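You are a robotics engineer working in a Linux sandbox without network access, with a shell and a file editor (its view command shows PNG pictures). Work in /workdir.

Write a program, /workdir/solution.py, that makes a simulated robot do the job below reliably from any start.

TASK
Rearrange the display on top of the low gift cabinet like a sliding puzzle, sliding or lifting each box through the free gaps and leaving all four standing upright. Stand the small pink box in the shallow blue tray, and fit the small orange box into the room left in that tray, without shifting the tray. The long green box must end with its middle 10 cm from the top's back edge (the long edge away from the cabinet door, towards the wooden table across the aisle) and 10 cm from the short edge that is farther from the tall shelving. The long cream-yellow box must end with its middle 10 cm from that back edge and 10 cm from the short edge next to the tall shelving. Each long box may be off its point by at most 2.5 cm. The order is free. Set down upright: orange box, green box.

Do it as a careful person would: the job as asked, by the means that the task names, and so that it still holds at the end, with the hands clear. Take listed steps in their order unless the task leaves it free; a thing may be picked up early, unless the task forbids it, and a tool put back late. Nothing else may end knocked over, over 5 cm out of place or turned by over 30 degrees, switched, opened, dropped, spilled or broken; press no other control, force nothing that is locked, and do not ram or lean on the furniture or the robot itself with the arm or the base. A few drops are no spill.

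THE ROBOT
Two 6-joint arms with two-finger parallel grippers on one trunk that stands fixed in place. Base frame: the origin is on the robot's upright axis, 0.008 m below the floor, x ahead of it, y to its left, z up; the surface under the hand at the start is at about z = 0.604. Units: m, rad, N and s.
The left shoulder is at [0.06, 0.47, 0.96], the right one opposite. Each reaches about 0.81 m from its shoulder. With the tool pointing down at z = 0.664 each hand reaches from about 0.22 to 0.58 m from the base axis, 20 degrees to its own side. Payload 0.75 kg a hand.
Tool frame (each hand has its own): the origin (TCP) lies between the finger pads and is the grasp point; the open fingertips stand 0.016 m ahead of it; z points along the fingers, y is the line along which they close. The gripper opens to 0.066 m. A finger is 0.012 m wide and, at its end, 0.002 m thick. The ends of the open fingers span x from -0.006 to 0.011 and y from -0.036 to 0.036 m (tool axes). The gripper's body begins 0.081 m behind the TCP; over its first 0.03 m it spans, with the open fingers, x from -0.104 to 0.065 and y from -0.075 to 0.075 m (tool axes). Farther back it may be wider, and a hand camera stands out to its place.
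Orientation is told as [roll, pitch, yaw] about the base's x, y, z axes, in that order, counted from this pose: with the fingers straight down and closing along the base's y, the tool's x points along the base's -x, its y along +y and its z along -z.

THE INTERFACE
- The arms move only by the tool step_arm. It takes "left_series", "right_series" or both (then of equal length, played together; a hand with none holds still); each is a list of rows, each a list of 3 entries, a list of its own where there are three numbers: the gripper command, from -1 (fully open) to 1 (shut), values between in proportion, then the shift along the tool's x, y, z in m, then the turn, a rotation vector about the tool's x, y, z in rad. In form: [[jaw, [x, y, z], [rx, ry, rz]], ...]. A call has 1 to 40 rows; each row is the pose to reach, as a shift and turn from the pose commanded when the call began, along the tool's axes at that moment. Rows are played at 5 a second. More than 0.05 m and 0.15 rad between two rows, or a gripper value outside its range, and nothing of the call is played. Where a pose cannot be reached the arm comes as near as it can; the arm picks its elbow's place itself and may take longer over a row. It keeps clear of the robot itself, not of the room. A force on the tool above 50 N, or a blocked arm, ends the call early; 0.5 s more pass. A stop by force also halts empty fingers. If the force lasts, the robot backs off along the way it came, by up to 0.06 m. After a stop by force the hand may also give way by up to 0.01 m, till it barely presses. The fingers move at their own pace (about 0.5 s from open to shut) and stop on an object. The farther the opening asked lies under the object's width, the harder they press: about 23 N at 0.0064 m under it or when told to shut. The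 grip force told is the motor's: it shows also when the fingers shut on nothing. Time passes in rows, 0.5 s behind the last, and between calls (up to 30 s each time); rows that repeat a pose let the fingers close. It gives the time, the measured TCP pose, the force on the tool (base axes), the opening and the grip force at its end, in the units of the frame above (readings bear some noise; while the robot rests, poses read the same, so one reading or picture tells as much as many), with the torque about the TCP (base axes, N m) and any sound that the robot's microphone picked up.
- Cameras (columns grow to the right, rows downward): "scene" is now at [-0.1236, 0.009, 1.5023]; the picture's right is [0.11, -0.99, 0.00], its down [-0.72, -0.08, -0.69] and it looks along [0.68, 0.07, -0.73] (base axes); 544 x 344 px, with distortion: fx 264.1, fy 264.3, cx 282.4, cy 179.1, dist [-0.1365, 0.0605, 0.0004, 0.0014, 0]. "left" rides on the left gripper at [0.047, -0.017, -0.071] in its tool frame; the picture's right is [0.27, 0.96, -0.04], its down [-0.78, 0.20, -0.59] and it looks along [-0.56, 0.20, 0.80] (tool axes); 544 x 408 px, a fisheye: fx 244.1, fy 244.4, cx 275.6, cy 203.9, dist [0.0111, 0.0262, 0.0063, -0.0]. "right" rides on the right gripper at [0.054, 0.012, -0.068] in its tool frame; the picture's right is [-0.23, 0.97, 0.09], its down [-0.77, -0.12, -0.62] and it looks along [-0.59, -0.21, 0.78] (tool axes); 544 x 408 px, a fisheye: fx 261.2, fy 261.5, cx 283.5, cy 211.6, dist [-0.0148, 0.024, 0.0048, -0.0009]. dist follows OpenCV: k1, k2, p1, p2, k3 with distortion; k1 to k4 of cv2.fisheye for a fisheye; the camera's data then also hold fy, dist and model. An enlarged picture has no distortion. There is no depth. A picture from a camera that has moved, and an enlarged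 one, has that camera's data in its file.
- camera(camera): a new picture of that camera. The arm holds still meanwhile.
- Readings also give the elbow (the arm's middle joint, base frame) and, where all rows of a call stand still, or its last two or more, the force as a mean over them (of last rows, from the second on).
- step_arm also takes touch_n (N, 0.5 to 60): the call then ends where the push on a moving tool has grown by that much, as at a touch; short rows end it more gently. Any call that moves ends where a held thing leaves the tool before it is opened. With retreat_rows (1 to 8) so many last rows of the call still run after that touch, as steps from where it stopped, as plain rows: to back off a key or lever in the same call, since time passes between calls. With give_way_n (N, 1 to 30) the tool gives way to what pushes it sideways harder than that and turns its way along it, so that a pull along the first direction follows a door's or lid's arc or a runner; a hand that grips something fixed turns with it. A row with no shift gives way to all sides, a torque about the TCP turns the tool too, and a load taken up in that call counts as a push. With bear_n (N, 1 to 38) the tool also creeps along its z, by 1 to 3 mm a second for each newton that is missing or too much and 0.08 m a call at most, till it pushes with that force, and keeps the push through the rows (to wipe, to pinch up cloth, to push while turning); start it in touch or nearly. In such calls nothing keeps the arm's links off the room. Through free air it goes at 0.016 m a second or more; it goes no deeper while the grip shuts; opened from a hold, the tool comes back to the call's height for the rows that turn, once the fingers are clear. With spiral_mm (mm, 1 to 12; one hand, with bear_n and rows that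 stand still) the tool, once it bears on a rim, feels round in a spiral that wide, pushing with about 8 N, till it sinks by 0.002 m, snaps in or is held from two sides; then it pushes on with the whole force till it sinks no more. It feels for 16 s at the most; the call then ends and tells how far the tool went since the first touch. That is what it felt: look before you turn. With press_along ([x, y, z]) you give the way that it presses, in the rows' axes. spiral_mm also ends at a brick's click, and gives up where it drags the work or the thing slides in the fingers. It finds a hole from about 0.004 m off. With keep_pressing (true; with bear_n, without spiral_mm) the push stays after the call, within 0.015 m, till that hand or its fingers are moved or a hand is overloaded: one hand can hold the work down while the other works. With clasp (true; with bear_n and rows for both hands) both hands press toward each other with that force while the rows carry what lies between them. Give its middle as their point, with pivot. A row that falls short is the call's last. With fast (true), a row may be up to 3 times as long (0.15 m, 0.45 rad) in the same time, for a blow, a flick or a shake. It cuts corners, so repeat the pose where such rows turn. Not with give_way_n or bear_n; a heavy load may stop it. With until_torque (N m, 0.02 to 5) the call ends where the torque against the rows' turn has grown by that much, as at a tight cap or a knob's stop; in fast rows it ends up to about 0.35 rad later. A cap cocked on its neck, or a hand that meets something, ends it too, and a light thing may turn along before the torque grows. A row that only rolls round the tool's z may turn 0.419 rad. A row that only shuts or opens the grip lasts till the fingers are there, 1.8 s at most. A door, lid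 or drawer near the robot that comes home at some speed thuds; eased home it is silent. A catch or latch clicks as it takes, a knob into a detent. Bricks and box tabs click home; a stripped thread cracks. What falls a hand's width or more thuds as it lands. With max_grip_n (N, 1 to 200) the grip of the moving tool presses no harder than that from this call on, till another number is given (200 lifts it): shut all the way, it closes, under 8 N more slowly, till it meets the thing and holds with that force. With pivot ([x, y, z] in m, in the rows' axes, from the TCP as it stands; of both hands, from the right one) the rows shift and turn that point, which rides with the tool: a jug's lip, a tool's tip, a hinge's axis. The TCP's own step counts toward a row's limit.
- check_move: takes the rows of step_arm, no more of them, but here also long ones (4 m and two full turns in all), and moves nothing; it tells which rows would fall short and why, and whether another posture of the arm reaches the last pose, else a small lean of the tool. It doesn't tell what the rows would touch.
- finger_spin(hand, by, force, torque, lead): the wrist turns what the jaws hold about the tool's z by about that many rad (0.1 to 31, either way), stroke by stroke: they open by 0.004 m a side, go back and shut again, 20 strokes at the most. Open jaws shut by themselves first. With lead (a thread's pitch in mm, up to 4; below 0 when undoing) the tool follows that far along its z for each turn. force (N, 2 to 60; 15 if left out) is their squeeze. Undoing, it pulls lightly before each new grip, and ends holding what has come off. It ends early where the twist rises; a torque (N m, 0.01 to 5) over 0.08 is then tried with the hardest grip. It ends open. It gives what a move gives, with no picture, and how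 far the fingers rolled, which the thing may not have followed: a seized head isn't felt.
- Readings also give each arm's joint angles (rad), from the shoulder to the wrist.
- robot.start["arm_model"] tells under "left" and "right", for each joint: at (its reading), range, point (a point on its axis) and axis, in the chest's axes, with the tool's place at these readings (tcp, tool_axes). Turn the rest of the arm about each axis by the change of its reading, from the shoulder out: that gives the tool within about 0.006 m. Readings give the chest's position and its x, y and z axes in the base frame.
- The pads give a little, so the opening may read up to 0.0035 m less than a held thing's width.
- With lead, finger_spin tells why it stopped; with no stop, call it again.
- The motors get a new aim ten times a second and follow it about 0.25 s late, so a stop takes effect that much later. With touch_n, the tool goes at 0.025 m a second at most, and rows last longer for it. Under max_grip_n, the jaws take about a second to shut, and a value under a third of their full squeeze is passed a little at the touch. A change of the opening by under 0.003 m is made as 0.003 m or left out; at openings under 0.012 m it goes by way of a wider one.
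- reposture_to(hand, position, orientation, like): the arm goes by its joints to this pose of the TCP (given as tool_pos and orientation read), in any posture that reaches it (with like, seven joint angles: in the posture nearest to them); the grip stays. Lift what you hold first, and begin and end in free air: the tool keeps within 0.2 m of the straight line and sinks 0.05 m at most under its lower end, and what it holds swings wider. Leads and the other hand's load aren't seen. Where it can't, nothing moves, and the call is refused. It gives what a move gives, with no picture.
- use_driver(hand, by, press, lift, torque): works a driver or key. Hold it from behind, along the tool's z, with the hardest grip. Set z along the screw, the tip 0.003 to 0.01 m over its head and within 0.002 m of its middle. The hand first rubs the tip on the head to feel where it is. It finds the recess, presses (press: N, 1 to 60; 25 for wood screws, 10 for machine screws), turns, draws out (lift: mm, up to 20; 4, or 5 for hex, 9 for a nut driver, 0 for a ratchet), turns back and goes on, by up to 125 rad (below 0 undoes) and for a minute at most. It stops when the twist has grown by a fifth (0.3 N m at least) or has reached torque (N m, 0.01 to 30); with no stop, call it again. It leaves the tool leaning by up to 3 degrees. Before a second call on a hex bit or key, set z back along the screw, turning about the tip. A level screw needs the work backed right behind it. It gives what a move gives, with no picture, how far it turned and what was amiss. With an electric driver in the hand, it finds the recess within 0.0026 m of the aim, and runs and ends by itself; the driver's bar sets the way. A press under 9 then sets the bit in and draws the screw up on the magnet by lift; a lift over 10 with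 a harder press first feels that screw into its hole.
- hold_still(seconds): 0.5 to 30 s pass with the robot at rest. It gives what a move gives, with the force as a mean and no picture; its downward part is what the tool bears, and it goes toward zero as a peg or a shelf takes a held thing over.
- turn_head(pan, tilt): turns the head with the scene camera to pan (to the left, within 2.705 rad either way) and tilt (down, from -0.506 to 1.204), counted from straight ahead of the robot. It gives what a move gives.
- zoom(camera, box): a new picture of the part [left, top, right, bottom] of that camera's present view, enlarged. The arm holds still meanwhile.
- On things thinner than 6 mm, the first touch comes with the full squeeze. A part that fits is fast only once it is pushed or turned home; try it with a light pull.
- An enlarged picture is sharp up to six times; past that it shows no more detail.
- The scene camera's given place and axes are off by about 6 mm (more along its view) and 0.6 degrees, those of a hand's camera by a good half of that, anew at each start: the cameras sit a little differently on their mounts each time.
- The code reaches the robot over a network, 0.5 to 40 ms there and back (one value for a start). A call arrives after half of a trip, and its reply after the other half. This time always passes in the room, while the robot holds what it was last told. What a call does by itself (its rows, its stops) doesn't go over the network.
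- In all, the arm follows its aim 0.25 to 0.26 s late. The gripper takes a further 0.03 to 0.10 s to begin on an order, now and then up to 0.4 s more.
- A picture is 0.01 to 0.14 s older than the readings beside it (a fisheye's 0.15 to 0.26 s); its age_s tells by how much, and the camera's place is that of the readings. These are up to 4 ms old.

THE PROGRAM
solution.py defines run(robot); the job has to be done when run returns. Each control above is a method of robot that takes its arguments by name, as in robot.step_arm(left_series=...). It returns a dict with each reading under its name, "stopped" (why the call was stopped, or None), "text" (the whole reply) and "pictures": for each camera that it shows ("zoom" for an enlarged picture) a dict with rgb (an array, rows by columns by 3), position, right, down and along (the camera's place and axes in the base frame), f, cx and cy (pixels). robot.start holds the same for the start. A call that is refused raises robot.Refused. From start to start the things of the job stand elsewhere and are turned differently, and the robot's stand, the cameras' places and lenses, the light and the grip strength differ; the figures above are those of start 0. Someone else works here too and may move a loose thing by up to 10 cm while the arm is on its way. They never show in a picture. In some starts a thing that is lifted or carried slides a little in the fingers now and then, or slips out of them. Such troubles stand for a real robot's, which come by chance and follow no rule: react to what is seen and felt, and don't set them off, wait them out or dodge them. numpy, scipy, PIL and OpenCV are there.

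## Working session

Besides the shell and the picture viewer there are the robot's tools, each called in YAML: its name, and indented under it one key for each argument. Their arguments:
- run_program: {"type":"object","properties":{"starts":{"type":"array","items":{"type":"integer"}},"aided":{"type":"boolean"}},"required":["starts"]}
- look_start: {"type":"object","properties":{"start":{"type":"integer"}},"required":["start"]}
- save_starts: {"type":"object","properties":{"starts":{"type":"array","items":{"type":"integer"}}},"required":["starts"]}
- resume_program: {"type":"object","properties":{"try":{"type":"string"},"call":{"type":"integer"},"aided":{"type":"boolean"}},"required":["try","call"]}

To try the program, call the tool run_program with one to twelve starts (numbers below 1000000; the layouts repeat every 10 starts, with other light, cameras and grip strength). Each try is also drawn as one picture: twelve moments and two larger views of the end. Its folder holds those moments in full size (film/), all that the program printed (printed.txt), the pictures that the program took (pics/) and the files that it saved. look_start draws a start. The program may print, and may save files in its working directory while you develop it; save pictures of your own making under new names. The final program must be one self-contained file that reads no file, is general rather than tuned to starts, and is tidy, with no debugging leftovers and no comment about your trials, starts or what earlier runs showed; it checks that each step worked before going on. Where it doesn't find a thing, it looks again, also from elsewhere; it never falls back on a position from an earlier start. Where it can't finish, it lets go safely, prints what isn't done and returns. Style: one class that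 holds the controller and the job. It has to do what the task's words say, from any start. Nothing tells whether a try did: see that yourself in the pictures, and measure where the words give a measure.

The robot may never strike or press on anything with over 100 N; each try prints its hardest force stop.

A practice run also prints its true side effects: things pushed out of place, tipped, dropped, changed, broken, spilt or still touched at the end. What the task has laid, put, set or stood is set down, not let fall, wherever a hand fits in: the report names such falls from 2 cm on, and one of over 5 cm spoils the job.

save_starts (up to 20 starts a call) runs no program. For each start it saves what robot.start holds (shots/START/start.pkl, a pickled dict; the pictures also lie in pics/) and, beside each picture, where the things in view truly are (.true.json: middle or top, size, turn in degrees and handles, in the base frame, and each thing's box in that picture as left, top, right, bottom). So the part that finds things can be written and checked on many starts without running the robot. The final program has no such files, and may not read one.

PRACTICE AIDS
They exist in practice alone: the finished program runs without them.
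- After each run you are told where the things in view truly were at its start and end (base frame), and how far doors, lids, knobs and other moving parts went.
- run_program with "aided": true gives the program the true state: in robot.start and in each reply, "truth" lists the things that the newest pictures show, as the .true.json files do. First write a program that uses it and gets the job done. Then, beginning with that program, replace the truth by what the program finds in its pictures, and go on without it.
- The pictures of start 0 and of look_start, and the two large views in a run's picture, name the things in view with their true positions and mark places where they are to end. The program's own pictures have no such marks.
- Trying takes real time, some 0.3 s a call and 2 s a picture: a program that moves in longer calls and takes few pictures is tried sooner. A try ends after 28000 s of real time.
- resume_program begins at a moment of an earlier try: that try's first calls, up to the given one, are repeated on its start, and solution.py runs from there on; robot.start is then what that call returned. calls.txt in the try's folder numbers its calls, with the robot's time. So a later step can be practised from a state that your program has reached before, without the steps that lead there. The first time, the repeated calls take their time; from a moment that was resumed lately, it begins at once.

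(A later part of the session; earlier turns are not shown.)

```bash
cd /workdir && ls && wc -l src/*.py && cat src/a_head.py && cat src/g_job.py
```

```text
__pycache__
build.sh
chk.py
dev.py
drives.pkl
ed.py
exp1.py
handerr.pkl
lay.py
lg.sh
mkpal.py
mkpix.py
mksurvey.py
mkx.py
mont.py
old
pal.pkl
pics
pix.pkl
runs
shots
solution.py
src
start0
survey.pkl
t1.py
t10.py
t11.py
t12.py
t13.py
t14.py
t15.py
t16.py
t17.py
t18.py
t19.py
t2.py
t20.py
t21.py
t22.py
t23.py
t24.py
t3.py
t4.py
t5.py
t6.py
t7.py
t8.py
t9.py
v15.py
v17.py
v18.py
vl.py
  108 src/a_head.py
  133 src/b_vision.py
   59 src/c_arm.py
  105 src/d_model.py
  270 src/e_fit.py
  269 src/f_plan.py
  360 src/g_job.py
   96 src/z_dev.py
 1400 total
"""Rearranges the four boxes on the gift cabinet.

A wire model of the cabinet, the tray and the boxes is fitted to the pictures of the head and hand
cameras. The same fit tells where a hand truly is, so each grasp and each setting down is steered by
sight. The boxes travel low, through the free gaps.
"""
import heapq
import itertools
from types import SimpleNamespace

import cv2
import numpy as np
from scipy import ndimage
from scipy.spatial.transform import Rotation

HANDS = ("left", "right")
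SMALL, LONG = ("pink", "orange"), ("green", "cream")
BOXES = SMALL + LONG
THINGS = ("tray",) + BOXES
BODIES = ("cabinet",) + THINGS
EDGE_DISTANCE, TOLERANCE = 0.1, 0.025

# Nominal length, width and height. The room's scale and each thing's own are measured.
SIZES = {"cabinet": (0.6, 0.32, 0.61), "tray": (0.17, 0.11, 0.014),
         "pink": (0.085, 0.045, 0.11), "orange": (0.085, 0.045, 0.11),
         "green": (0.17, 0.05, 0.12), "cream": (0.17, 0.05, 0.12)}
# Hue range in degrees and least saturation, in the plane of log(R/G) and log(G/B).
COLOURS = {"tray": (198, 270, 0.3), "pink": (275, 362, 0.2), "orange": (10, 61, 0.24),
           "green": (96, 150, 0.2), "cream": (63, 94, 0.15)}
WOOD, WOOD_HUE = np.float32([0.155, 0.18]), 55
FLOOR, TRAY_FLOOR = 0.008, 0.004
DOWN = np.diag([-1.0, 1.0, -1.0, 1.0])


# ---------------------------------------------------------------- geometry

def frame(x=0.0, y=0.0, z=0.0, yaw=0.0):
    """Upright frames; the arguments may be arrays."""
    x, y, z, yaw = np.broadcast_arrays(x, y, z, yaw)
    out = np.zeros(x.shape + (4, 4))
    out[..., 0, 0] = out[..., 1, 1] = np.cos(yaw)
    out[..., 1, 0], out[..., 0, 1] = np.sin(yaw), -np.sin(yaw)
    out[..., 0, 3], out[..., 1, 3], out[..., 2, 3] = x, y, z
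    out[..., 2, 2] = out[..., 3, 3] = 1
    return out


def pitch(angle):
    """Frames turned about y."""
    order = [1, 2, 0, 3]
    return frame(yaw=angle)[..., order, :][..., order]


def motion(shift=(0, 0, 0), turn=(0, 0, 0)):
    out = np.eye(4)
    out[:3, :3] = cv2.Rodrigues(np.array(turn, float))[0]
    out[:3, 3] = shift
    return out


def inverse(pose):
    return np.linalg.inv(pose)


def rotvec(matrix):
    return Rotation.from_matrix(matrix[..., :3, :3]).as_rotvec()


def carry(pose, points):
    return points @ np.swapaxes(pose[..., :3, :3], -1, -2) + pose[..., None, :3, 3]


def heading(pose):
    return np.arctan2(pose[1, 0], pose[0, 0])


def tilt(pose):
    return np.arccos(np.clip(pose[2, 2], -1, 1))


def apart(first, second):
    """The distance and the angle between poses."""
    cosine = (np.sum((first * second)[..., :3, :3], (-1, -2)) - 1) / 2
    return np.linalg.norm((first - second)[..., :3, 3], axis=-1), np.arccos(np.clip(cosine, -1, 1))


def between(start, end, shares):
    """Poses at these shares of the straight way from one pose to another."""
    step = inverse(start) @ end
    return [start @ motion(share * step[:3, 3], share * rotvec(step)) for share in shares]


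def lattice(*axes):
    return np.array(list(itertools.product(*axes)), float)


def wrap(angle, period=2 * np.pi):
    return (angle + period / 2) % period - period / 2


def ramp(value, low, high):
    return np.clip((value - low) / (high - low), 0, 1)


def easing(count):
    """Shares of a way after each of so many steps, with a gentle start and stop."""
    steps = np.minimum(np.minimum(np.arange(1, count + 1), np.arange(count, 0, -1)), 2)
    return np.cumsum(steps) / steps.sum()


# ---------------------------------------------------------------- the job

GRIP_FORCE = 7.0
MOST_STEPS, MOST_TROUBLES = 80, 12


class DisplayJob:
    """Looks, chooses a move, takes one step of it and looks again, till every box is in its place."""

    def __init__(self, robot):
        self.robot, self.reading = robot, robot.start
        self.arms = [make_arm(robot.start, hand) for hand in HANDS]
        self.active = None
        self.belief = first_belief()
        self.surveyed, self.missing = False, []
        self.troubles, self.troubled = 0, False
        self.zoom_box = None
        self.samples = {camera: [picture] for camera, picture in robot.start["pictures"].items()}
        self.palettes = {camera: find_palette(pictures) for camera, pictures in self.samples.items()}

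    # ---- moving

    def act(self, control, **arguments):
        self.reading = getattr(self.robot, control)(**arguments)
        if self.belief.held:
            held = self.belief.held
            held.joints, held.gap = self.joints(held.arm), self.gap(held.arm)
        if self.reading["stopped"] or "out of reach" in self.reading["text"]:
            if self.active:
                self.active.command = read_tool(self.reading, self.active.hand)
            raise RuntimeError(f"{control} stopped: {self.reading['stopped'] or 'out of reach'}")

    def joints(self, arm):
        return joint_angles(arm, read_tool(self.reading, arm.hand))

    def tool(self, arm):
        return sighted_tool(self.belief, arm, self.joints(arm)) @ tip_frame(self.belief, arm)

    def gap(self, arm):
        return self.reading[arm.hand + "_finger_gap"]

    def play(self, arm, commands):
        poses = [arm.command]
        for command in commands:
            distance, angle = apart(poses[-1], command)
            lift = (joint_angles(arm, poses[-1]) - joint_angles(arm, command))[1] * bool(self.belief.held)
            count = 1 + int(max(distance / 0.04, angle / 0.14, lift / MOST_LIFT))
            poses += between(poses[-1], command, np.arange(1, count + 1) / count)
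        for first in range(1, len(poses), 40):
            part = np.array(poses[first:first + 40])
            rows = [[arm.jaw, step[:3, 3].tolist(), rotvec(step).tolist()] for step in inverse(arm.command) @ part]
            self.act("step_arm", max_grip_n=GRIP_FORCE, **{arm.hand + "_series": rows})
            arm.command = part[-1]

    def set_jaws(self, arm, gap):
        arm.jaw = float(np.clip(1 - gap / 0.033, -1, 1))
        self.play(arm, [arm.command] * (2 if gap else 5))

    def drive(self, arm, path, free=True):
        """Follows a path of joint readings with leads against the joints' friction, which it learns in free air."""
        ways = [np.zeros(3)]
        for step in np.diff([self.joints(arm), *path], axis=0):
            ways.append(np.clip(ways[-1] + step[:3] / 0.003, -1, 1))
        shares = (1 + np.array(ways)[1:, None] * [[-1], [1]]) / 2
        reach = np.linalg.norm((tool_pose(arm, path) @ frame(z=-0.1))[:, :2, 3] - arm.shoulder[:2], axis=1)
        load = 1000 * np.prod(SIZES[self.belief.held.name]) if self.belief.held else 0
        commands = path.copy()
        commands[:, :3] += np.sum(shares * arm.leads, 1)
        commands[:, 1] -= shares[..., 1] @ SAG_BY_REACH * reach + shares[..., 1] @ SAG_BY_LOAD * load
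        commands = np.minimum(commands, arm.limits[1])
        self.play(arm, tool_pose(arm, np.vstack([commands, commands[[-1, -1]]])))
        if free:
            aim, *nudged = tool_pose(arm, path[-1] + 1e-4 * np.eye(4, 6, -1))[:, :3, 3]
            lag = 1e-4 * (aim - read_tool(self.reading, arm.hand)[:3, 3]) @ np.linalg.pinv(nudged - aim)
            arm.leads += 0.5 * shares[-1] * np.clip(lag, -0.01, 0.01)

    def swing(self, arm, joints):
        """A long move in free air."""
        start, end = self.joints(arm), np.clip(joints, *arm.limits)
        count = 3 + int(np.linalg.norm((end - start) / (0.06, 0.06, 0.07, 0.08, 0.08, 0.1)))
        self.drive(arm, start + easing(count)[:, None] * (end - start))

    def glide(self, arm, *targets, free=True):
        """Takes the true tool along straight lines through these poses."""
        poses = [self.tool(arm)]
        for target in targets:
            distance, angle = apart(poses[-1], target)
            poses += between(poses[-1], target, easing(1 + int(max(distance / 0.014, angle / 0.075))))
        self.drive(arm, np.clip(joints_for(self.belief, arm, np.array(poses[1:])), *arm.limits), free)

    def reach(self, arm, *targets):
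        """Glides, and corrects till the tool rests on the last pose."""
        self.glide(arm, *targets)
        for allowed in (0.002, 0.0025, 0.003):
            if apart(self.tool(arm), targets[-1])[0] < allowed:
                return
            self.glide(arm, targets[-1])
        if apart(self.tool(arm), targets[-1])[0] > 0.007:
            raise RuntimeError(f"the {arm.hand} hand doesn't get to its aim")

    def reposture(self, arm, pose):
        """Goes by the joints, after which the arm's commanded pose is known again."""
        self.act("reposture_to", hand=arm.hand, position=pose[:3, 3].tolist(),
                 orientation=Rotation.from_matrix((pose @ DOWN)[:3, :3]).as_euler("xyz").tolist(),
                 like=self.reading[arm.hand + "_joint angles"])
        arm.command, arm.leads = pose, np.array(LEADS)

    def use(self, arm):
        """Makes this arm, or none, the one that is out over the cabinet."""
        if self.active and self.active is not arm:
            self.swing(self.active, self.active.rest)
        self.active = arm

    # ---- seeing

    def view(self, camera, box=None, sample=True):
        reply = self.robot.zoom(camera=camera, box=box) if box else self.robot.camera(camera=camera)
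        picture = reply["pictures"]["zoom" if box else camera]
        if sample and len(self.samples[camera]) < 3:
            self.samples[camera].append(picture)
            self.palettes[camera] = find_palette(self.samples[camera])
        return make_view(camera, picture, self.palettes[camera])

    def hand_view(self, arm):
        view = self.view(arm.hand, sample=arm is self.active)
        view.arm, view.joints = arm, joint_angles(arm, view.pose @ inverse(arm.mount))
        shift = None if self.belief.held else fingertip_shift(view, arm.mount, self.gap(arm))
        if shift is not None:
            arm.tip_shifts.append(shift)
        return view

    def face(self, point):
        """Turns the head to a point and gives its whole view."""
        x, y, z = point - self.robot.start["pictures"]["scene"]["position"]
        self.act("turn_head", pan=float(np.arctan2(y, x)), tilt=float(min(np.arctan2(-z, np.hypot(x, y)), 1.2)))
        return self.view("scene", sample=self.zoom_box is None)

    def watch_cabinet(self):
        view = self.face(foot(self.belief, "cabinet")[:3, 3])
        corners = lattice((-0.56, 0.56), (-0.6, 0.6), (0.45, 0.7))
        pixels = project(view, carry(inverse(view.pose) @ solid(self.belief, "cabinet"), corners))
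        pixels = np.clip(pixels, 0, view.rgb.shape[1::-1]).astype(int)
        self.zoom_box = pixels.min(0).tolist() + pixels.max(0).tolist()

    def clutter(self, turned):
        """How busy the place looks where the shelving stands if the cabinet is turned so."""
        points = carry(shelving(self.belief, turned), lattice(*np.linspace((-0.42, -0.4, -0.8), (0.3, 0.4, 0), 12).T))
        view = self.face(points.mean(0))
        rough = (roughness(view.rgb, 3) > 0.15) * (1 - cv2.dilate(view.robot, disc(6)))
        pixels = project(view, carry(inverse(view.pose), points))
        return ndimage.map_coordinates(rough, pixels.T[::-1], order=0).mean()

    def survey(self):
        """Finds the cabinet, the things on it and its end that is next to the shelving."""
        for arm in self.arms:
            self.hand_view(arm)
            self.reposture(arm, tool_pose(arm, arm.rest))
            self.hand_view(arm)
        for turn in (0, 0.5, -0.5, 1.0, -1.0):
            ahead = frame(yaw=self.robot.start["head pan, tilt"][0] + turn) @ frame(0.5, 0, top_height(self.belief))
            places = lattice(np.arange(0.25, 0.85, 0.025), np.arange(-0.8, 0.8, 0.025))
            self.belief = search(first_belief(), [self.face(ahead[:3, 3])], "cabinet", places)[0]
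            for _ in range(2):
                self.watch_cabinet()
                views = [self.view("scene", self.zoom_box)]
                for name in BODIES:
                    self.belief = search(self.belief, views, name, places_on_top(self.belief))[0]
            edges = fit(self.belief, views, (7, 4, 2, 1), BODIES)[1]
            if support(edges, "cabinet")[1] > 0.7 and support(edges)[1] > 0.6:
                break
        else:
            raise RuntimeError("the cabinet wasn't found")
        if self.clutter(np.pi) > self.clutter(0):
            entry(self.belief, "cabinet")[3] += np.pi
        self.surveyed = True
        self.look_around()

    def look(self):
        """Updates the belief from the head's and the active hand's picture; tells whether all is as it was."""
        views = [self.view("scene", self.zoom_box)] + [self.hand_view(arm) for arm in self.arms if arm is self.active]
        before, (self.belief, self.missing) = self.belief, track(self.belief, views)
        standing = [name for name in THINGS if not is_held(before, name)]
        return not self.missing and all(displacement(before, self.belief, name) < 0.012 for name in standing)

    def look_around(self):
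        """Looks with the arms out of the way, then from the nearer hand and, if a thing is missing, the other one."""
        self.withdraw()
        self.watch_cabinet()
        self.look()
        middle = foot(self.belief, "cabinet")[:3, 3]
        for arm in sorted(self.arms, key=lambda arm: np.linalg.norm(middle - arm.shoulder)):
            x, y, _ = middle - arm.shoulder
            self.use(arm)
            self.swing(arm, np.array([np.arctan2(y, x), 0.2, 1.6, 0, 1.25, 0]))
            self.look()
            if not self.missing:
                break

    # ---- handling

    def check_scene(self):
        if not self.look():
            raise RuntimeError("something isn't where it was")

    def holding(self):
        held = self.belief.held
        return bool(held) and 0.6 < held.gap / held.width < 1.1

    def check_hold(self):
        if self.belief.held and not self.holding():
            raise RuntimeError(f"the {self.belief.held.name} box isn't in the fingers")

    def pick(self, move):
        """Comes down on a box in two stages, with a look after each, and lifts it."""
        def over(height):
            return foot(self.belief, name) @ frame(z=height) @ move.grasp

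        arm, name, width = move.arm, move.name, size(self.belief, move.name)[1]
        self.set_jaws(arm, width + 0.015)
        for heights in ([0.055], [0.045, 0]):
            self.reach(arm, *map(over, heights))
            self.check_scene()
        if apart(self.tool(arm), over(0))[0] > 0.0025:
            self.reach(arm, over(0))
        grip = inverse(sighted_tool(self.belief, arm, self.joints(arm))) @ foot(self.belief, name)
        self.belief.held = SimpleNamespace(name=name, arm=arm, joints=self.joints(arm), grip=grip,
                                           gap=width, width=width, origin=spot_of(self.belief, name))
        self.belief.dropped -= {name}
        assume(self.belief, name, 0, [0.002] * 3 + [0.03] * 3)
        self.set_jaws(arm, 0)
        self.check_hold()
        self.glide(arm, frame(z=CARRY) @ self.tool(arm))

    def put(self, move):
        """Lowers the held box to just above its goal, looks once more and sets it down."""
        goal = inverse(foot(self.belief, move.anchor)) @ frame(*move.goal)
        self.reach(move.arm, *frame(z=(0.02, 0.009)) @ frame(*move.goal) @ move.grasp)
        self.check_hold()
        self.check_scene()
        self.set_down(foot(self.belief, move.anchor) @ goal)

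    def set_down(self, place):
        """Lowers the held box till the hand no longer follows, lets go and rises."""
        arm = self.belief.held.arm
        pose = place @ held_grasp(self.belief)
        self.reach(arm, lowered(arm, pose, -0.005))
        for depth in np.arange(0.002, 0.035, 0.003):
            self.glide(arm, lowered(arm, pose, depth), free=False)
            if self.tool(arm)[2, 3] > pose[2, 3] - depth + 0.0015:
                break
        else:
            raise RuntimeError(f"the {self.belief.held.name} box finds no ground")
        self.let_go()
        self.glide(arm, *frame(z=(0.02, HOVER)) @ self.tool(arm))

    def let_go(self):
        held = self.belief.held
        x, y, _, yaw = spot_of(self.belief, held.name)
        assume(self.belief, held.name, (x, y, ground(self.belief, held.name, (x, y)), yaw, 0, 0),
               (0.005, 0.005, 0.001, 0.05, 0, 0))
        loosen(self.belief, held.name + " size", (0, 0.04, 0))
        self.belief.held = None
        self.set_jaws(held.arm, held.width + 0.012)

    def step(self, move):
        """Takes the next step of a move: to the box, up with it, to its goal or down with it."""
        self.use(move.arm)
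        if self.belief.held:
            aim = frame(*move.route[-1]) @ move.grasp
        else:
            aim = frame(z=HOVER) @ foot(self.belief, move.name) @ move.grasp
        distance, angle = apart(self.tool(move.arm), aim)
        there = distance < 0.025 and angle < 0.2
        if self.belief.held and there:
            self.put(move)
        elif self.belief.held:
            self.glide(move.arm, *frame(*move.route.T) @ move.grasp)
        elif there:
            self.pick(move)
        else:
            self.swing(move.arm, joints_for(self.belief, move.arm, aim))
        self.check_hold()
        self.look()

    def recover(self):
        """After a trouble: opens a hand that has lost its box, rises into free air and looks afresh."""
        arm = self.active
        if self.belief.held and not self.holding():
            name = self.belief.held.name
            self.let_go()
            self.belief.dropped |= {name}
            loosen(self.belief, name, DROPPED_SPREAD)
        if arm:
            if self.belief.held:
                rise = top_height(self.belief) + CARRY - foot(self.belief, self.belief.held.name)[2, 3]
            else:
                rise = top_height(self.belief) + SIZES["pink"][2] + HOVER - self.tool(arm)[2, 3]
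            self.glide(arm, frame(z=max(rise, 0)) @ self.tool(arm), free=False)
            self.reposture(arm, arm.command)
        self.look()

    def withdraw(self):
        """Sets down what is held at the first free spot on its way back, and draws the arm back."""
        held = self.belief.held
        if held:
            way = held.origin - spot_of(self.belief, held.name)
            spots = held.origin - np.linspace((*way[:2], 0, wrap(way[3])), 0, 12)
            place = frame(*next(iter(spots[box_strain(self.belief, held.name, spots) < 1]), held.origin))
            self.glide(held.arm, frame(z=CARRY) @ place @ held_grasp(self.belief))
            self.set_down(place)
        self.use(None)

    def advance(self):
        """Does the next thing; tells whether there may be more to do."""
        if not self.surveyed:
            self.survey()
        if self.missing and not self.belief.held:
            self.look_around()
            return not self.missing
        moves = plan(self.belief, self.arms, only_aside=bool(self.missing))
        if moves:
            self.step(moves[0])
        elif self.active:
            self.withdraw()
            self.look()
        else:
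            return False
        return True

    def attempt(self, action):
        """Gives what the action gives, or True after a trouble, from which the next attempt recovers first."""
        try:
            if self.troubled:
                self.recover()
            self.troubled = False
            return action()
        except (RuntimeError, self.robot.Refused) as trouble:
            print("Trouble:", trouble)
            self.troubles, self.troubled = self.troubles + 1, self.surveyed
            return True

    def run(self):
        for _ in range(MOST_STEPS):
            if self.troubles >= (MOST_TROUBLES if self.surveyed else 2) or not self.attempt(self.advance):
                break
        for _ in range(3):
            if self.active:
                self.attempt(self.withdraw)
        for name in self.missing:
            print(f"Not found: the {name}{' box' * (name in BOXES)}.")
        for name in misplaced(self.belief) if self.surveyed else BOXES:
            print(f"Not done: the {name} box hasn't been set in its place.")
        if self.active:
            print(f"Not done: the {self.active.hand} hand may not be clear.")


def run(robot):
    DisplayJob(robot).run()
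```

```bash
cd /workdir && cat src/f_plan.py && cat src/d_model.py
```

```text
# ---------------------------------------------------------------- planning
# A spot is x, y, z and yaw of an upright box's foot; a grasp is the tool's pose in the foot's frame.

CARRY, HOVER = 0.038, 0.13
DETOUR, IMPOSSIBLE = 3.0, 15.0
# The robot's own deck in the base frame, and the room that the shelving takes in the cabinet's frame.
DECK = frame(-0.1, 0, 0.8) @ np.diag([0.58, 1.22, 0.08, 1])
SHELVING = frame(0.7, 0.37, 0.3) @ np.diag([0.6, 0.42, 1.4, 1])
RING = EDGES[0][EDGES[0][:, 2] < -0.49][::4]


def tip_frame(belief, arm):
    """The true tool frame, seen from the one that the hand's camera tells."""
    return motion(np.median(arm.tip_shifts, 0) if arm.tip_shifts else -entry(belief, arm.hand + " mount")[:3])


def held_grasp(belief):
    held = belief.held
    return inverse(foot(belief, held.name)) @ sighted_tool(belief, held.arm, held.joints) @ tip_frame(belief, held.arm)


def joints_for(belief, arm, poses):
    """The joint readings at which the tool truly has these poses."""
    offset = entry(belief, arm.hand + " mount") + entry(belief, arm.hand + " slack")
    back = inverse(motion(offset[:3], offset[3:]) @ tip_frame(belief, arm))
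    return joint_angles(arm, poses @ back) - entry(belief, arm.hand + " joints")


def gripper_points(gap):
    """Points on the gripper in the tool's frame: its body, and its fingers at this opening."""
    body = np.vstack([lattice((-0.02, 0.02), (-0.075, -0.04, 0.04, 0.075), [-0.069]),
                      lattice([0.065], (-0.03, 0, 0.03), [-0.06]),
                      lattice((-0.115, -0.08), (-0.025, 0.025), (-0.085, -0.13)),
                      lattice((-0.045, 0.045), (-0.045, 0.045), (-0.14, -0.24))])
    return body, np.vstack([lattice((-half, half), (-gap / 2 - thick, gap / 2 + thick), [z]) for half, thick, z in
                            ((0.008, 0.003, 0.017), (0.015, 0.014, -0.01), (0.028, 0.026, -0.04))])


def clearance(points, solids):
    """The least distance of each set of points from the solids."""
    least = np.full(points.shape[:-2], np.inf)
    for shape in solids:
        x, y, z = (np.abs(carry(inverse(shape), points.reshape(-1, 3))).T - 0.5) * np.linalg.norm(
            shape[:3, :3], axis=0)[:, None]
        least = np.minimum(least, np.maximum(np.maximum(x, y), z).reshape(points.shape[:-1]).min(-1))
    return least


def pinch(margin, ample):
    """A cost that is nothing with an ample margin and becomes impossible as the margin runs out."""
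    lack = np.maximum(1 - margin / ample, 0)
    return lack ** 2 / np.maximum(1 - lack, 0.05)


def spot_of(belief, name):
    pose = foot(belief, name)
    return np.array([*pose[:3, 3], heading(pose)])


def shelving(belief, turned=0.0):
    return foot(belief, "cabinet") @ frame(yaw=turned) @ np.diag([scale(belief)] * 3 + [1]) @ SHELVING


def box_strain(belief, name, spots, over_tray=False):
    """The cost of the box being at these spots, from the things that are near it there and from the top's edges."""
    others = [solid(belief, n) for n in belief.found if n not in (name, "cabinet") and not (over_tray and n == "tray")]
    feet = frame(*np.moveaxis(spots, -1, 0))
    inset = size(belief, "cabinet")[:2] / 2 - np.abs(inverse(foot(belief, "cabinet")) @ feet)[..., :2, 3]
    room = clearance(carry(solid(belief, name, feet), RING), others)
    return pinch(room, 0.02) + 20 * ramp(inset.min(-1), 0.035, -0.1)


def arm_strain(belief, arm, name, poses, *rises):
    """The cost of these tool poses, and the wrist's roll at them.

    The cost comes from what is near the gripper, and from the joints' limits, also after a rise.
    """
    joints = joints_for(belief, arm, np.array([frame(z=rise) @ poses for rise in (0, *rises)]))
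    cost = pinch(np.minimum((joints - arm.limits[0]) / (1, 1, 3, 1, 1, 1), arm.limits[1] - joints).min((0, -1)), 0.1)
    others = [solid(belief, n) for n in belief.found if n in BOXES and n != name] + [DECK, shelving(belief)]
    points = np.vstack(gripper_points(scale(belief) * SIZES[name][1] + 0.008))
    possible = cost < IMPOSSIBLE
    cost[possible] += pinch(clearance(carry(poses[possible], points), others), 0.02)
    return cost, joints[0, ..., 5]


def grasps_of(belief, name):
    """Ways to take a box across its width from above, and what each costs."""
    turns, leans, depths, offsets = lattice((0, np.pi), np.radians(np.arange(-40, 41, 10)), (0.018, 0.008), (0, 0.02)).T
    grasps = frame(yaw=turns) @ frame(offsets * np.sign(leans), 0, size(belief, name)[2] - depths) @ pitch(leans) @ DOWN
    room = clearance(carry(grasps, gripper_points(0)[0]), [solid(belief, name, np.eye(4))])
    costs = 2 * leans ** 2 + 30 * (depths.max() - depths + offsets) + pinch(room, 0.025)
    return grasps[costs < 5], costs[costs < 5]


def target_point(belief, name):
    """Where a long box is to stand. The cabinet's x points at the shelving and its y at the back edge."""
    length, depth, _ = size(belief, "cabinet")
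    side = 1 if name == "cream" else -1
    return foot(belief, "cabinet") @ frame(side * (length / 2 - EDGE_DISTANCE), depth / 2 - EDGE_DISTANCE)


def tray_margins(belief, name, feet):
    """How far a box that stands at these frames stays inside the tray's rim, along the tray and across it."""
    corners = carry(inverse(foot(belief, "tray")) @ solid(belief, name, feet), lattice(*[(-0.5, 0.5)] * 2, [-0.5]))
    return (size(belief, "tray") / 2 - np.abs(corners).max(-2))[..., :2]


def goals_of(belief, name):
    """The spots at which a box may end, and what each costs."""
    if name in LONG:
        base = target_point(belief, name)
        along, aside, yaws = lattice((0, -0.007, 0.007), [0], np.radians(np.arange(0, 360, 15))).T
        costs = 30 * np.abs(along) + 0.5 * np.abs(np.sin(yaws))
    else:
        base = foot(belief, "tray") @ frame(z=TRAY_FLOOR)
        slots = np.vstack([lattice((0.11, 0.15, 0.19, 0.23, 0.26, 0.29), [0], (-np.pi / 2, np.pi / 2)),
                           lattice([0.17], (-0.11, 0, 0.11), (0, np.pi))])
        slots = np.vstack([slots, -slots])
        (along, aside), yaws = slots.T[:2] * size(belief, "tray")[0], slots[:, 2]
        margins = tray_margins(belief, name, base @ frame(along, aside, 0, yaws))
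        costs = 60 * (np.abs(slots[:, 0]) - 0.25) ** 2 + pinch(margins - 0.005, 0.014).sum(1)
    spots = np.column_stack([(base @ frame(along, aside))[:, :3, 3], heading(base) + yaws])
    return spots, costs + box_strain(belief, name, spots, name in SMALL)


def options(belief, arms, name, detour=False):
    """For each goal of a box, the best hand and grasp to bring it there, cheapest first.

    With detour, the goals are free spots on the top, to make room or to go on from with another grasp or hand.
    """
    def strains(spots):
        poses = frame(*spots.T)[:, None] @ grasps
        return np.stack([arm_strain(belief, arm, name, poses, HOVER / 2) for arm in arms], 1)

    if tilt(foot(belief, name)) > 1 and not is_held(belief, name):
        return []
    (grasps, grasp_costs), (goals, goal_costs) = grasps_of(belief, name), goals_of(belief, name)
    if detour:
        onward = (strains(goals)[0] + goal_costs[:, None]).min(1, keepdims=True) + grasp_costs
        u, v, yaws = lattice(np.linspace(-0.4, 0.4, 11), np.linspace(-0.3, 0.3, 5), np.arange(8) * np.pi / 4).T
        goals = np.column_stack([(solid(belief, "cabinet") @ frame(u, v, 0.5))[:, :3, 3], yaws])
        goals = goals[box_strain(belief, name, goals) < 1]
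        onward = (strains(goals)[0] + onward).min((0, 2)) - onward.min()
        goal_costs = DETOUR + np.minimum(onward, IMPOSSIBLE / 2) + box_strain(belief, name, goals)
    start, possible = spot_of(belief, name), goal_costs < IMPOSSIBLE
    goals, goal_costs = goals[possible], goal_costs[possible]
    if belief.held:
        arms, grasps = [belief.held.arm], held_grasp(belief)[None]
    (taking, first_roll), (costs, last_roll) = strains(start[None]), strains(goals)
    if not belief.held:
        trips = np.array([apart(arm.command, frame(z=HOVER) @ frame(*start) @ grasps) for arm in arms])
        costs += taking + grasp_costs + np.minimum(2 * trips[:, :1] + trips[:, 1:], 0.4)
    way = 0.25 * np.abs(wrap(goals[:, 3] - start[3])) + np.linalg.norm((goals - start)[:, :2], axis=1)
    costs += (goal_costs + way)[:, None] + 2 * (np.abs(last_roll - first_roll) > np.pi)
    moves = []
    for goal, table in zip(goals, costs.swapaxes(0, 1)):
        a, g = np.unravel_index(table.argmin(), table.shape)
        if table[a, g] < IMPOSSIBLE:
            moves.append(SimpleNamespace(name=name, arm=arms[a], grasp=grasps[g], goal=goal, cost=table[a, g],
                                         detour=detour, anchor="tray" if name in SMALL and not detour else "cabinet"))
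    return sorted(moves, key=lambda move: move.cost)


def route(belief, move):
    """A low way through the gaps to the move's goal, as spots, and what it costs beyond a straight and free one."""
    start = spot_of(belief, move.name)
    end = np.array([*move.goal[:3], start[3] + wrap(move.goal[3] - start[3])])
    start[2] = end[2] = top_height(belief) + CARRY
    # The wrist's roll has an end stop, so the box may have to turn the long way round.
    ways = np.linspace(start, end + np.outer((0, -1, 1), (0, 0, 0, 2 * np.pi)), 4, axis=1)
    metres, chance = (1, 1, 1, 0.06), np.random.default_rng(0)
    for spread in (0.08, 0.04, 0.02, 0.01, 0.005, 0):
        spots, legs = np.linspace(ways[:, :-1], ways[:, 1:], 12), np.diff(ways, axis=1)
        strain, rolls = arm_strain(belief, move.arm, move.name, frame(*np.moveaxis(spots, -1, 0)) @ move.grasp)
        strain += box_strain(belief, move.name, spots, over_tray=move.name in SMALL)
        jammed = (np.abs(np.diff(rolls, axis=0)).max(0) > np.pi) | (np.abs(legs[..., 3]) > 2.2)
        extra = strain.max((0, 2)) - max(strain[0, 0, 0], strain[-1, 0, -1]) + 1e6 * jammed.any(1)
        costs = extra + np.sum(np.linalg.norm(legs * metres, axis=2) * (1 + 10 * strain.mean(0)), 1)
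        best, cost = ways[costs.argmin()], costs.min() - np.linalg.norm((end - start) * metres)
        if len(ways) == 3 and extra[0] < 0.05:
            return ways[0, [0, -1]], cost
        ways = np.tile(best, (80, 1, 1))
        ways[1:, 1:3] += chance.normal(size=(79, 2, 4)) * spread * (1, 1, 0, 12)
    return best, cost


def tray_half(belief, move):
    return move.anchor == "tray" and (inverse(foot(belief, "tray")) @ frame(*move.goal))[0, 3] > 0


def outlook(belief, arms, pending, away=()):
    """What these boxes' moves cost at the least, each with the rest of them out of its way."""
    totals = np.zeros(2)
    for name in pending:
        there = [n for n in BODIES if n == name or n not in (*pending, *away)]
        moves = options(variant(belief, held=None, found=there), arms, name)
        # The small boxes take opposite halves of the tray, one way round or the other.
        totals += [min((m.cost for m in moves if name in LONG or tray_half(belief, m) == (name == small)),
                       default=IMPOSSIBLE) for small in SMALL]
    return totals.min()


def next_stages(stage, arms, name, detour):
    """The best stage that moving this box leads to; for a small box, one for each half of the tray."""
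    others = [n for n in stage.pending if n != name]
    pending, best = others + [name] * detour, {}
    least = stage.ahead if detour else outlook(stage.belief, arms, others, [name])
    for move in options(stage.belief, arms, name, detour)[:16]:
        half = tray_half(stage.belief, move)
        bound = best[half].cost + best[half].ahead if half in best else np.inf
        # The tray is the tight place, so it is filled early.
        cost = stage.cost + move.cost + 0.2 * len(set(pending) & set(SMALL))
        if cost + least + 0.4 > bound:
            continue
        after = variant(stage.belief, held=None)
        entry(after, name)[:] = (*move.goal[:2], 0, move.goal[3], 0, 0)
        ahead = outlook(after, arms, pending)
        if cost + ahead + 0.4 > bound:
            continue
        move.route, extra = route(stage.belief, move)
        if extra < IMPOSSIBLE and cost + extra + ahead < bound:
            best[half] = SimpleNamespace(belief=after, pending=pending, moves=stage.moves + [move],
                                         cost=cost + extra, ahead=ahead)
    return best.values()


def plan(belief, arms, only_aside=False):
    """An easy series of moves that puts all boxes in place, or as many as can be, by best-first search.

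    With only_aside, it does no more than set the held box down on a free spot.
    """
    def offer(stage):
        rank = stage.cost + stage.ahead + 0.7 * len(stage.pending)
        key = frozenset((m.name, m.detour, tray_half(belief, m)) for m in stage.moves)
        if rank < ranks.get(key, np.inf) - 0.5:
            ranks[key] = rank
            stages.append(stage)
            for name, detour in itertools.product(BOXES, (False, True)):
                free = not stage.belief.held or is_held(stage.belief, name)
                if free and (all(m.name != name for m in stage.moves) if detour else name in stage.pending):
                    heapq.heappush(queue, (rank + DETOUR * detour, next(tickets), stage, name, detour))

    queue, ranks, stages, tickets, pending = [], {}, [], itertools.count(), misplaced(belief)
    ahead = bool(belief.held) + outlook(belief, arms, [name for name in pending if not is_held(belief, name)])
    offer(SimpleNamespace(belief=belief, pending=pending, moves=[], cost=0, ahead=ahead))
    if only_aside:
        return [stage.moves[0] for stage in next_stages(stages[0], arms, belief.held.name, True)]
    for _ in range(80):
        if not queue or any(not stage.pending and stage.cost < queue[0][0] for stage in stages):
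            break
        _, _, stage, name, detour = heapq.heappop(queue)
        for new in next_stages(stage, arms, name, detour):
            offer(new)
    return min(stages, key=lambda stage: (len(stage.pending), bool(stage.belief.held), stage.cost)).moves


def in_place(belief, name):
    if is_held(belief, name) or name in belief.dropped or tilt(foot(belief, name)) > 0.06:
        return False
    if name in LONG:
        return apart(foot(belief, name), target_point(belief, name))[0] < TOLERANCE / 2
    return tray_margins(belief, name, foot(belief, name)).min() > 0.001


def misplaced(belief):
    return [name for name in BOXES if not in_place(belief, name)]


# ---------------------------------------------------------------- the model of the scene
# A belief is a mean and a covariance over the entries below, which are given with their first spreads.
# A body's entries are x, y, lift over the cabinet's top, yaw and two tilts; a held box's count from its grip.
# A solid is the 4 x 4 matrix that takes the unit cube about the origin to a body.

SPREADS = {"scale": [0.04], "floor": [0.007], "head": [0.006] * 3 + [0.009] * 3,
           **{name: [0.03, 0.03, 0, 0.2, 0, 0] for name in BODIES},
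           **{name + " size": [0.012 * (name in THINGS)] * 3 for name in BODIES},
           **{hand + " joints": [0.018, 0.01, 0.013, 0.052, 0.025, 0.03] for hand in HANDS},
           **{hand + " mount": [0.004] * 3 + [0.006] * 3 for hand in HANDS},
           **{hand + " slack": [0.001] * 3 + [0.005] * 3 for hand in HANDS}}
SLOTS = {key: slice(end - len(spread), end)
         for (key, spread), end in zip(SPREADS.items(), itertools.accumulate(map(len, SPREADS.values())))}
DROPPED_SPREAD = (0.02, 0.02, 0.006, 0.2, 0.15, 0.15)
RESTING_DRIFT, HELD_DRIFT = (0.001, 0.001, 0, 0.015, 0, 0), (0.003, 0.0003, 0.005, 0.003, 0.003, 0.06)


def first_belief():
    spread = np.concatenate(list(SPREADS.values()))
    return SimpleNamespace(mean=0 * spread, cov=np.diag(spread ** 2), found=[], held=None, dropped=frozenset())


def variant(belief, **changes):
    return SimpleNamespace(**{**vars(belief), "mean": belief.mean.copy(), "cov": belief.cov.copy(), **changes})


def entry(belief, key):
    return belief.mean[SLOTS[key]]


def doubt(belief, key):
    return np.sqrt(np.abs(np.diag(belief.cov)[SLOTS[key]]))


def loosen(belief, key, spread):
    belief.cov[SLOTS[key], SLOTS[key]] += np.diag(np.square(spread))


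def assume(belief, key, value, spread=None):
    """Replaces all that was known of one entry."""
    belief.mean[SLOTS[key]] = value
    belief.cov[SLOTS[key]] = belief.cov[:, SLOTS[key]] = 0
    loosen(belief, key, SPREADS[key] if spread is None else spread)


def scale(belief):
    return 1 + entry(belief, "scale")[0]


def is_held(belief, name):
    return belief.held is not None and belief.held.name == name


def size(belief, name):
    nominal = scale(belief) * np.array(SIZES[name])
    if is_held(belief, name):
        # A carton gives in the grip.
        nominal[1] = belief.held.gap
    return nominal * (1 + entry(belief, name + " size"))


def top_height(belief):
    return FLOOR + entry(belief, "floor")[0] + size(belief, "cabinet")[2]


def sighted_tool(belief, arm, joints):
    """The tool's pose at these joint readings, as its camera tells it."""
    offset = entry(belief, arm.hand + " mount") + entry(belief, arm.hand + " slack")
    return tool_pose(arm, joints + entry(belief, arm.hand + " joints")) @ motion(offset[:3], offset[3:])


def foot(belief, name):
    """The frame in the middle of a thing's underside, or of the cabinet's top."""
    x, y, lift, yaw, *tilts = entry(belief, name)
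    held = belief.held
    if is_held(belief, name):
        return sighted_tool(belief, held.arm, held.joints) @ motion((x, y, lift), (*tilts, yaw)) @ held.grip
    return frame(x, y, top_height(belief) + lift, yaw) @ motion(turn=(*tilts, 0))


def solid(belief, name, pose=None):
    shape = np.diag([*size(belief, name), 1])
    shape[2, 3] = shape[2, 2] / (-2 if name == "cabinet" else 2)
    return (foot(belief, name) if pose is None else pose) @ shape


def displacement(first, second, name):
    """How far a thing's corners lie apart in two beliefs."""
    ours, theirs = (carry(solid(belief, name), lattice(*[(-0.5, 0.5)] * 3)) for belief in (first, second))
    return np.linalg.norm(ours[:, None] - theirs, axis=2).min(1).max()


def ground(belief, name, place):
    """How far over the cabinet's top a thing stands that has its middle at this place."""
    if name not in BOXES or "tray" not in belief.found:
        return 0
    return TRAY_FLOOR * (np.abs(inverse(solid(belief, "tray")) @ frame(*place))[:2, 3].max() < 0.5)


def true_camera(belief, view):
    if view.camera in HANDS:
        return sighted_tool(belief, view.arm, view.joints) @ view.arm.mount
    return view.pose @ motion(*entry(belief, "head").reshape(2, 3))
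```

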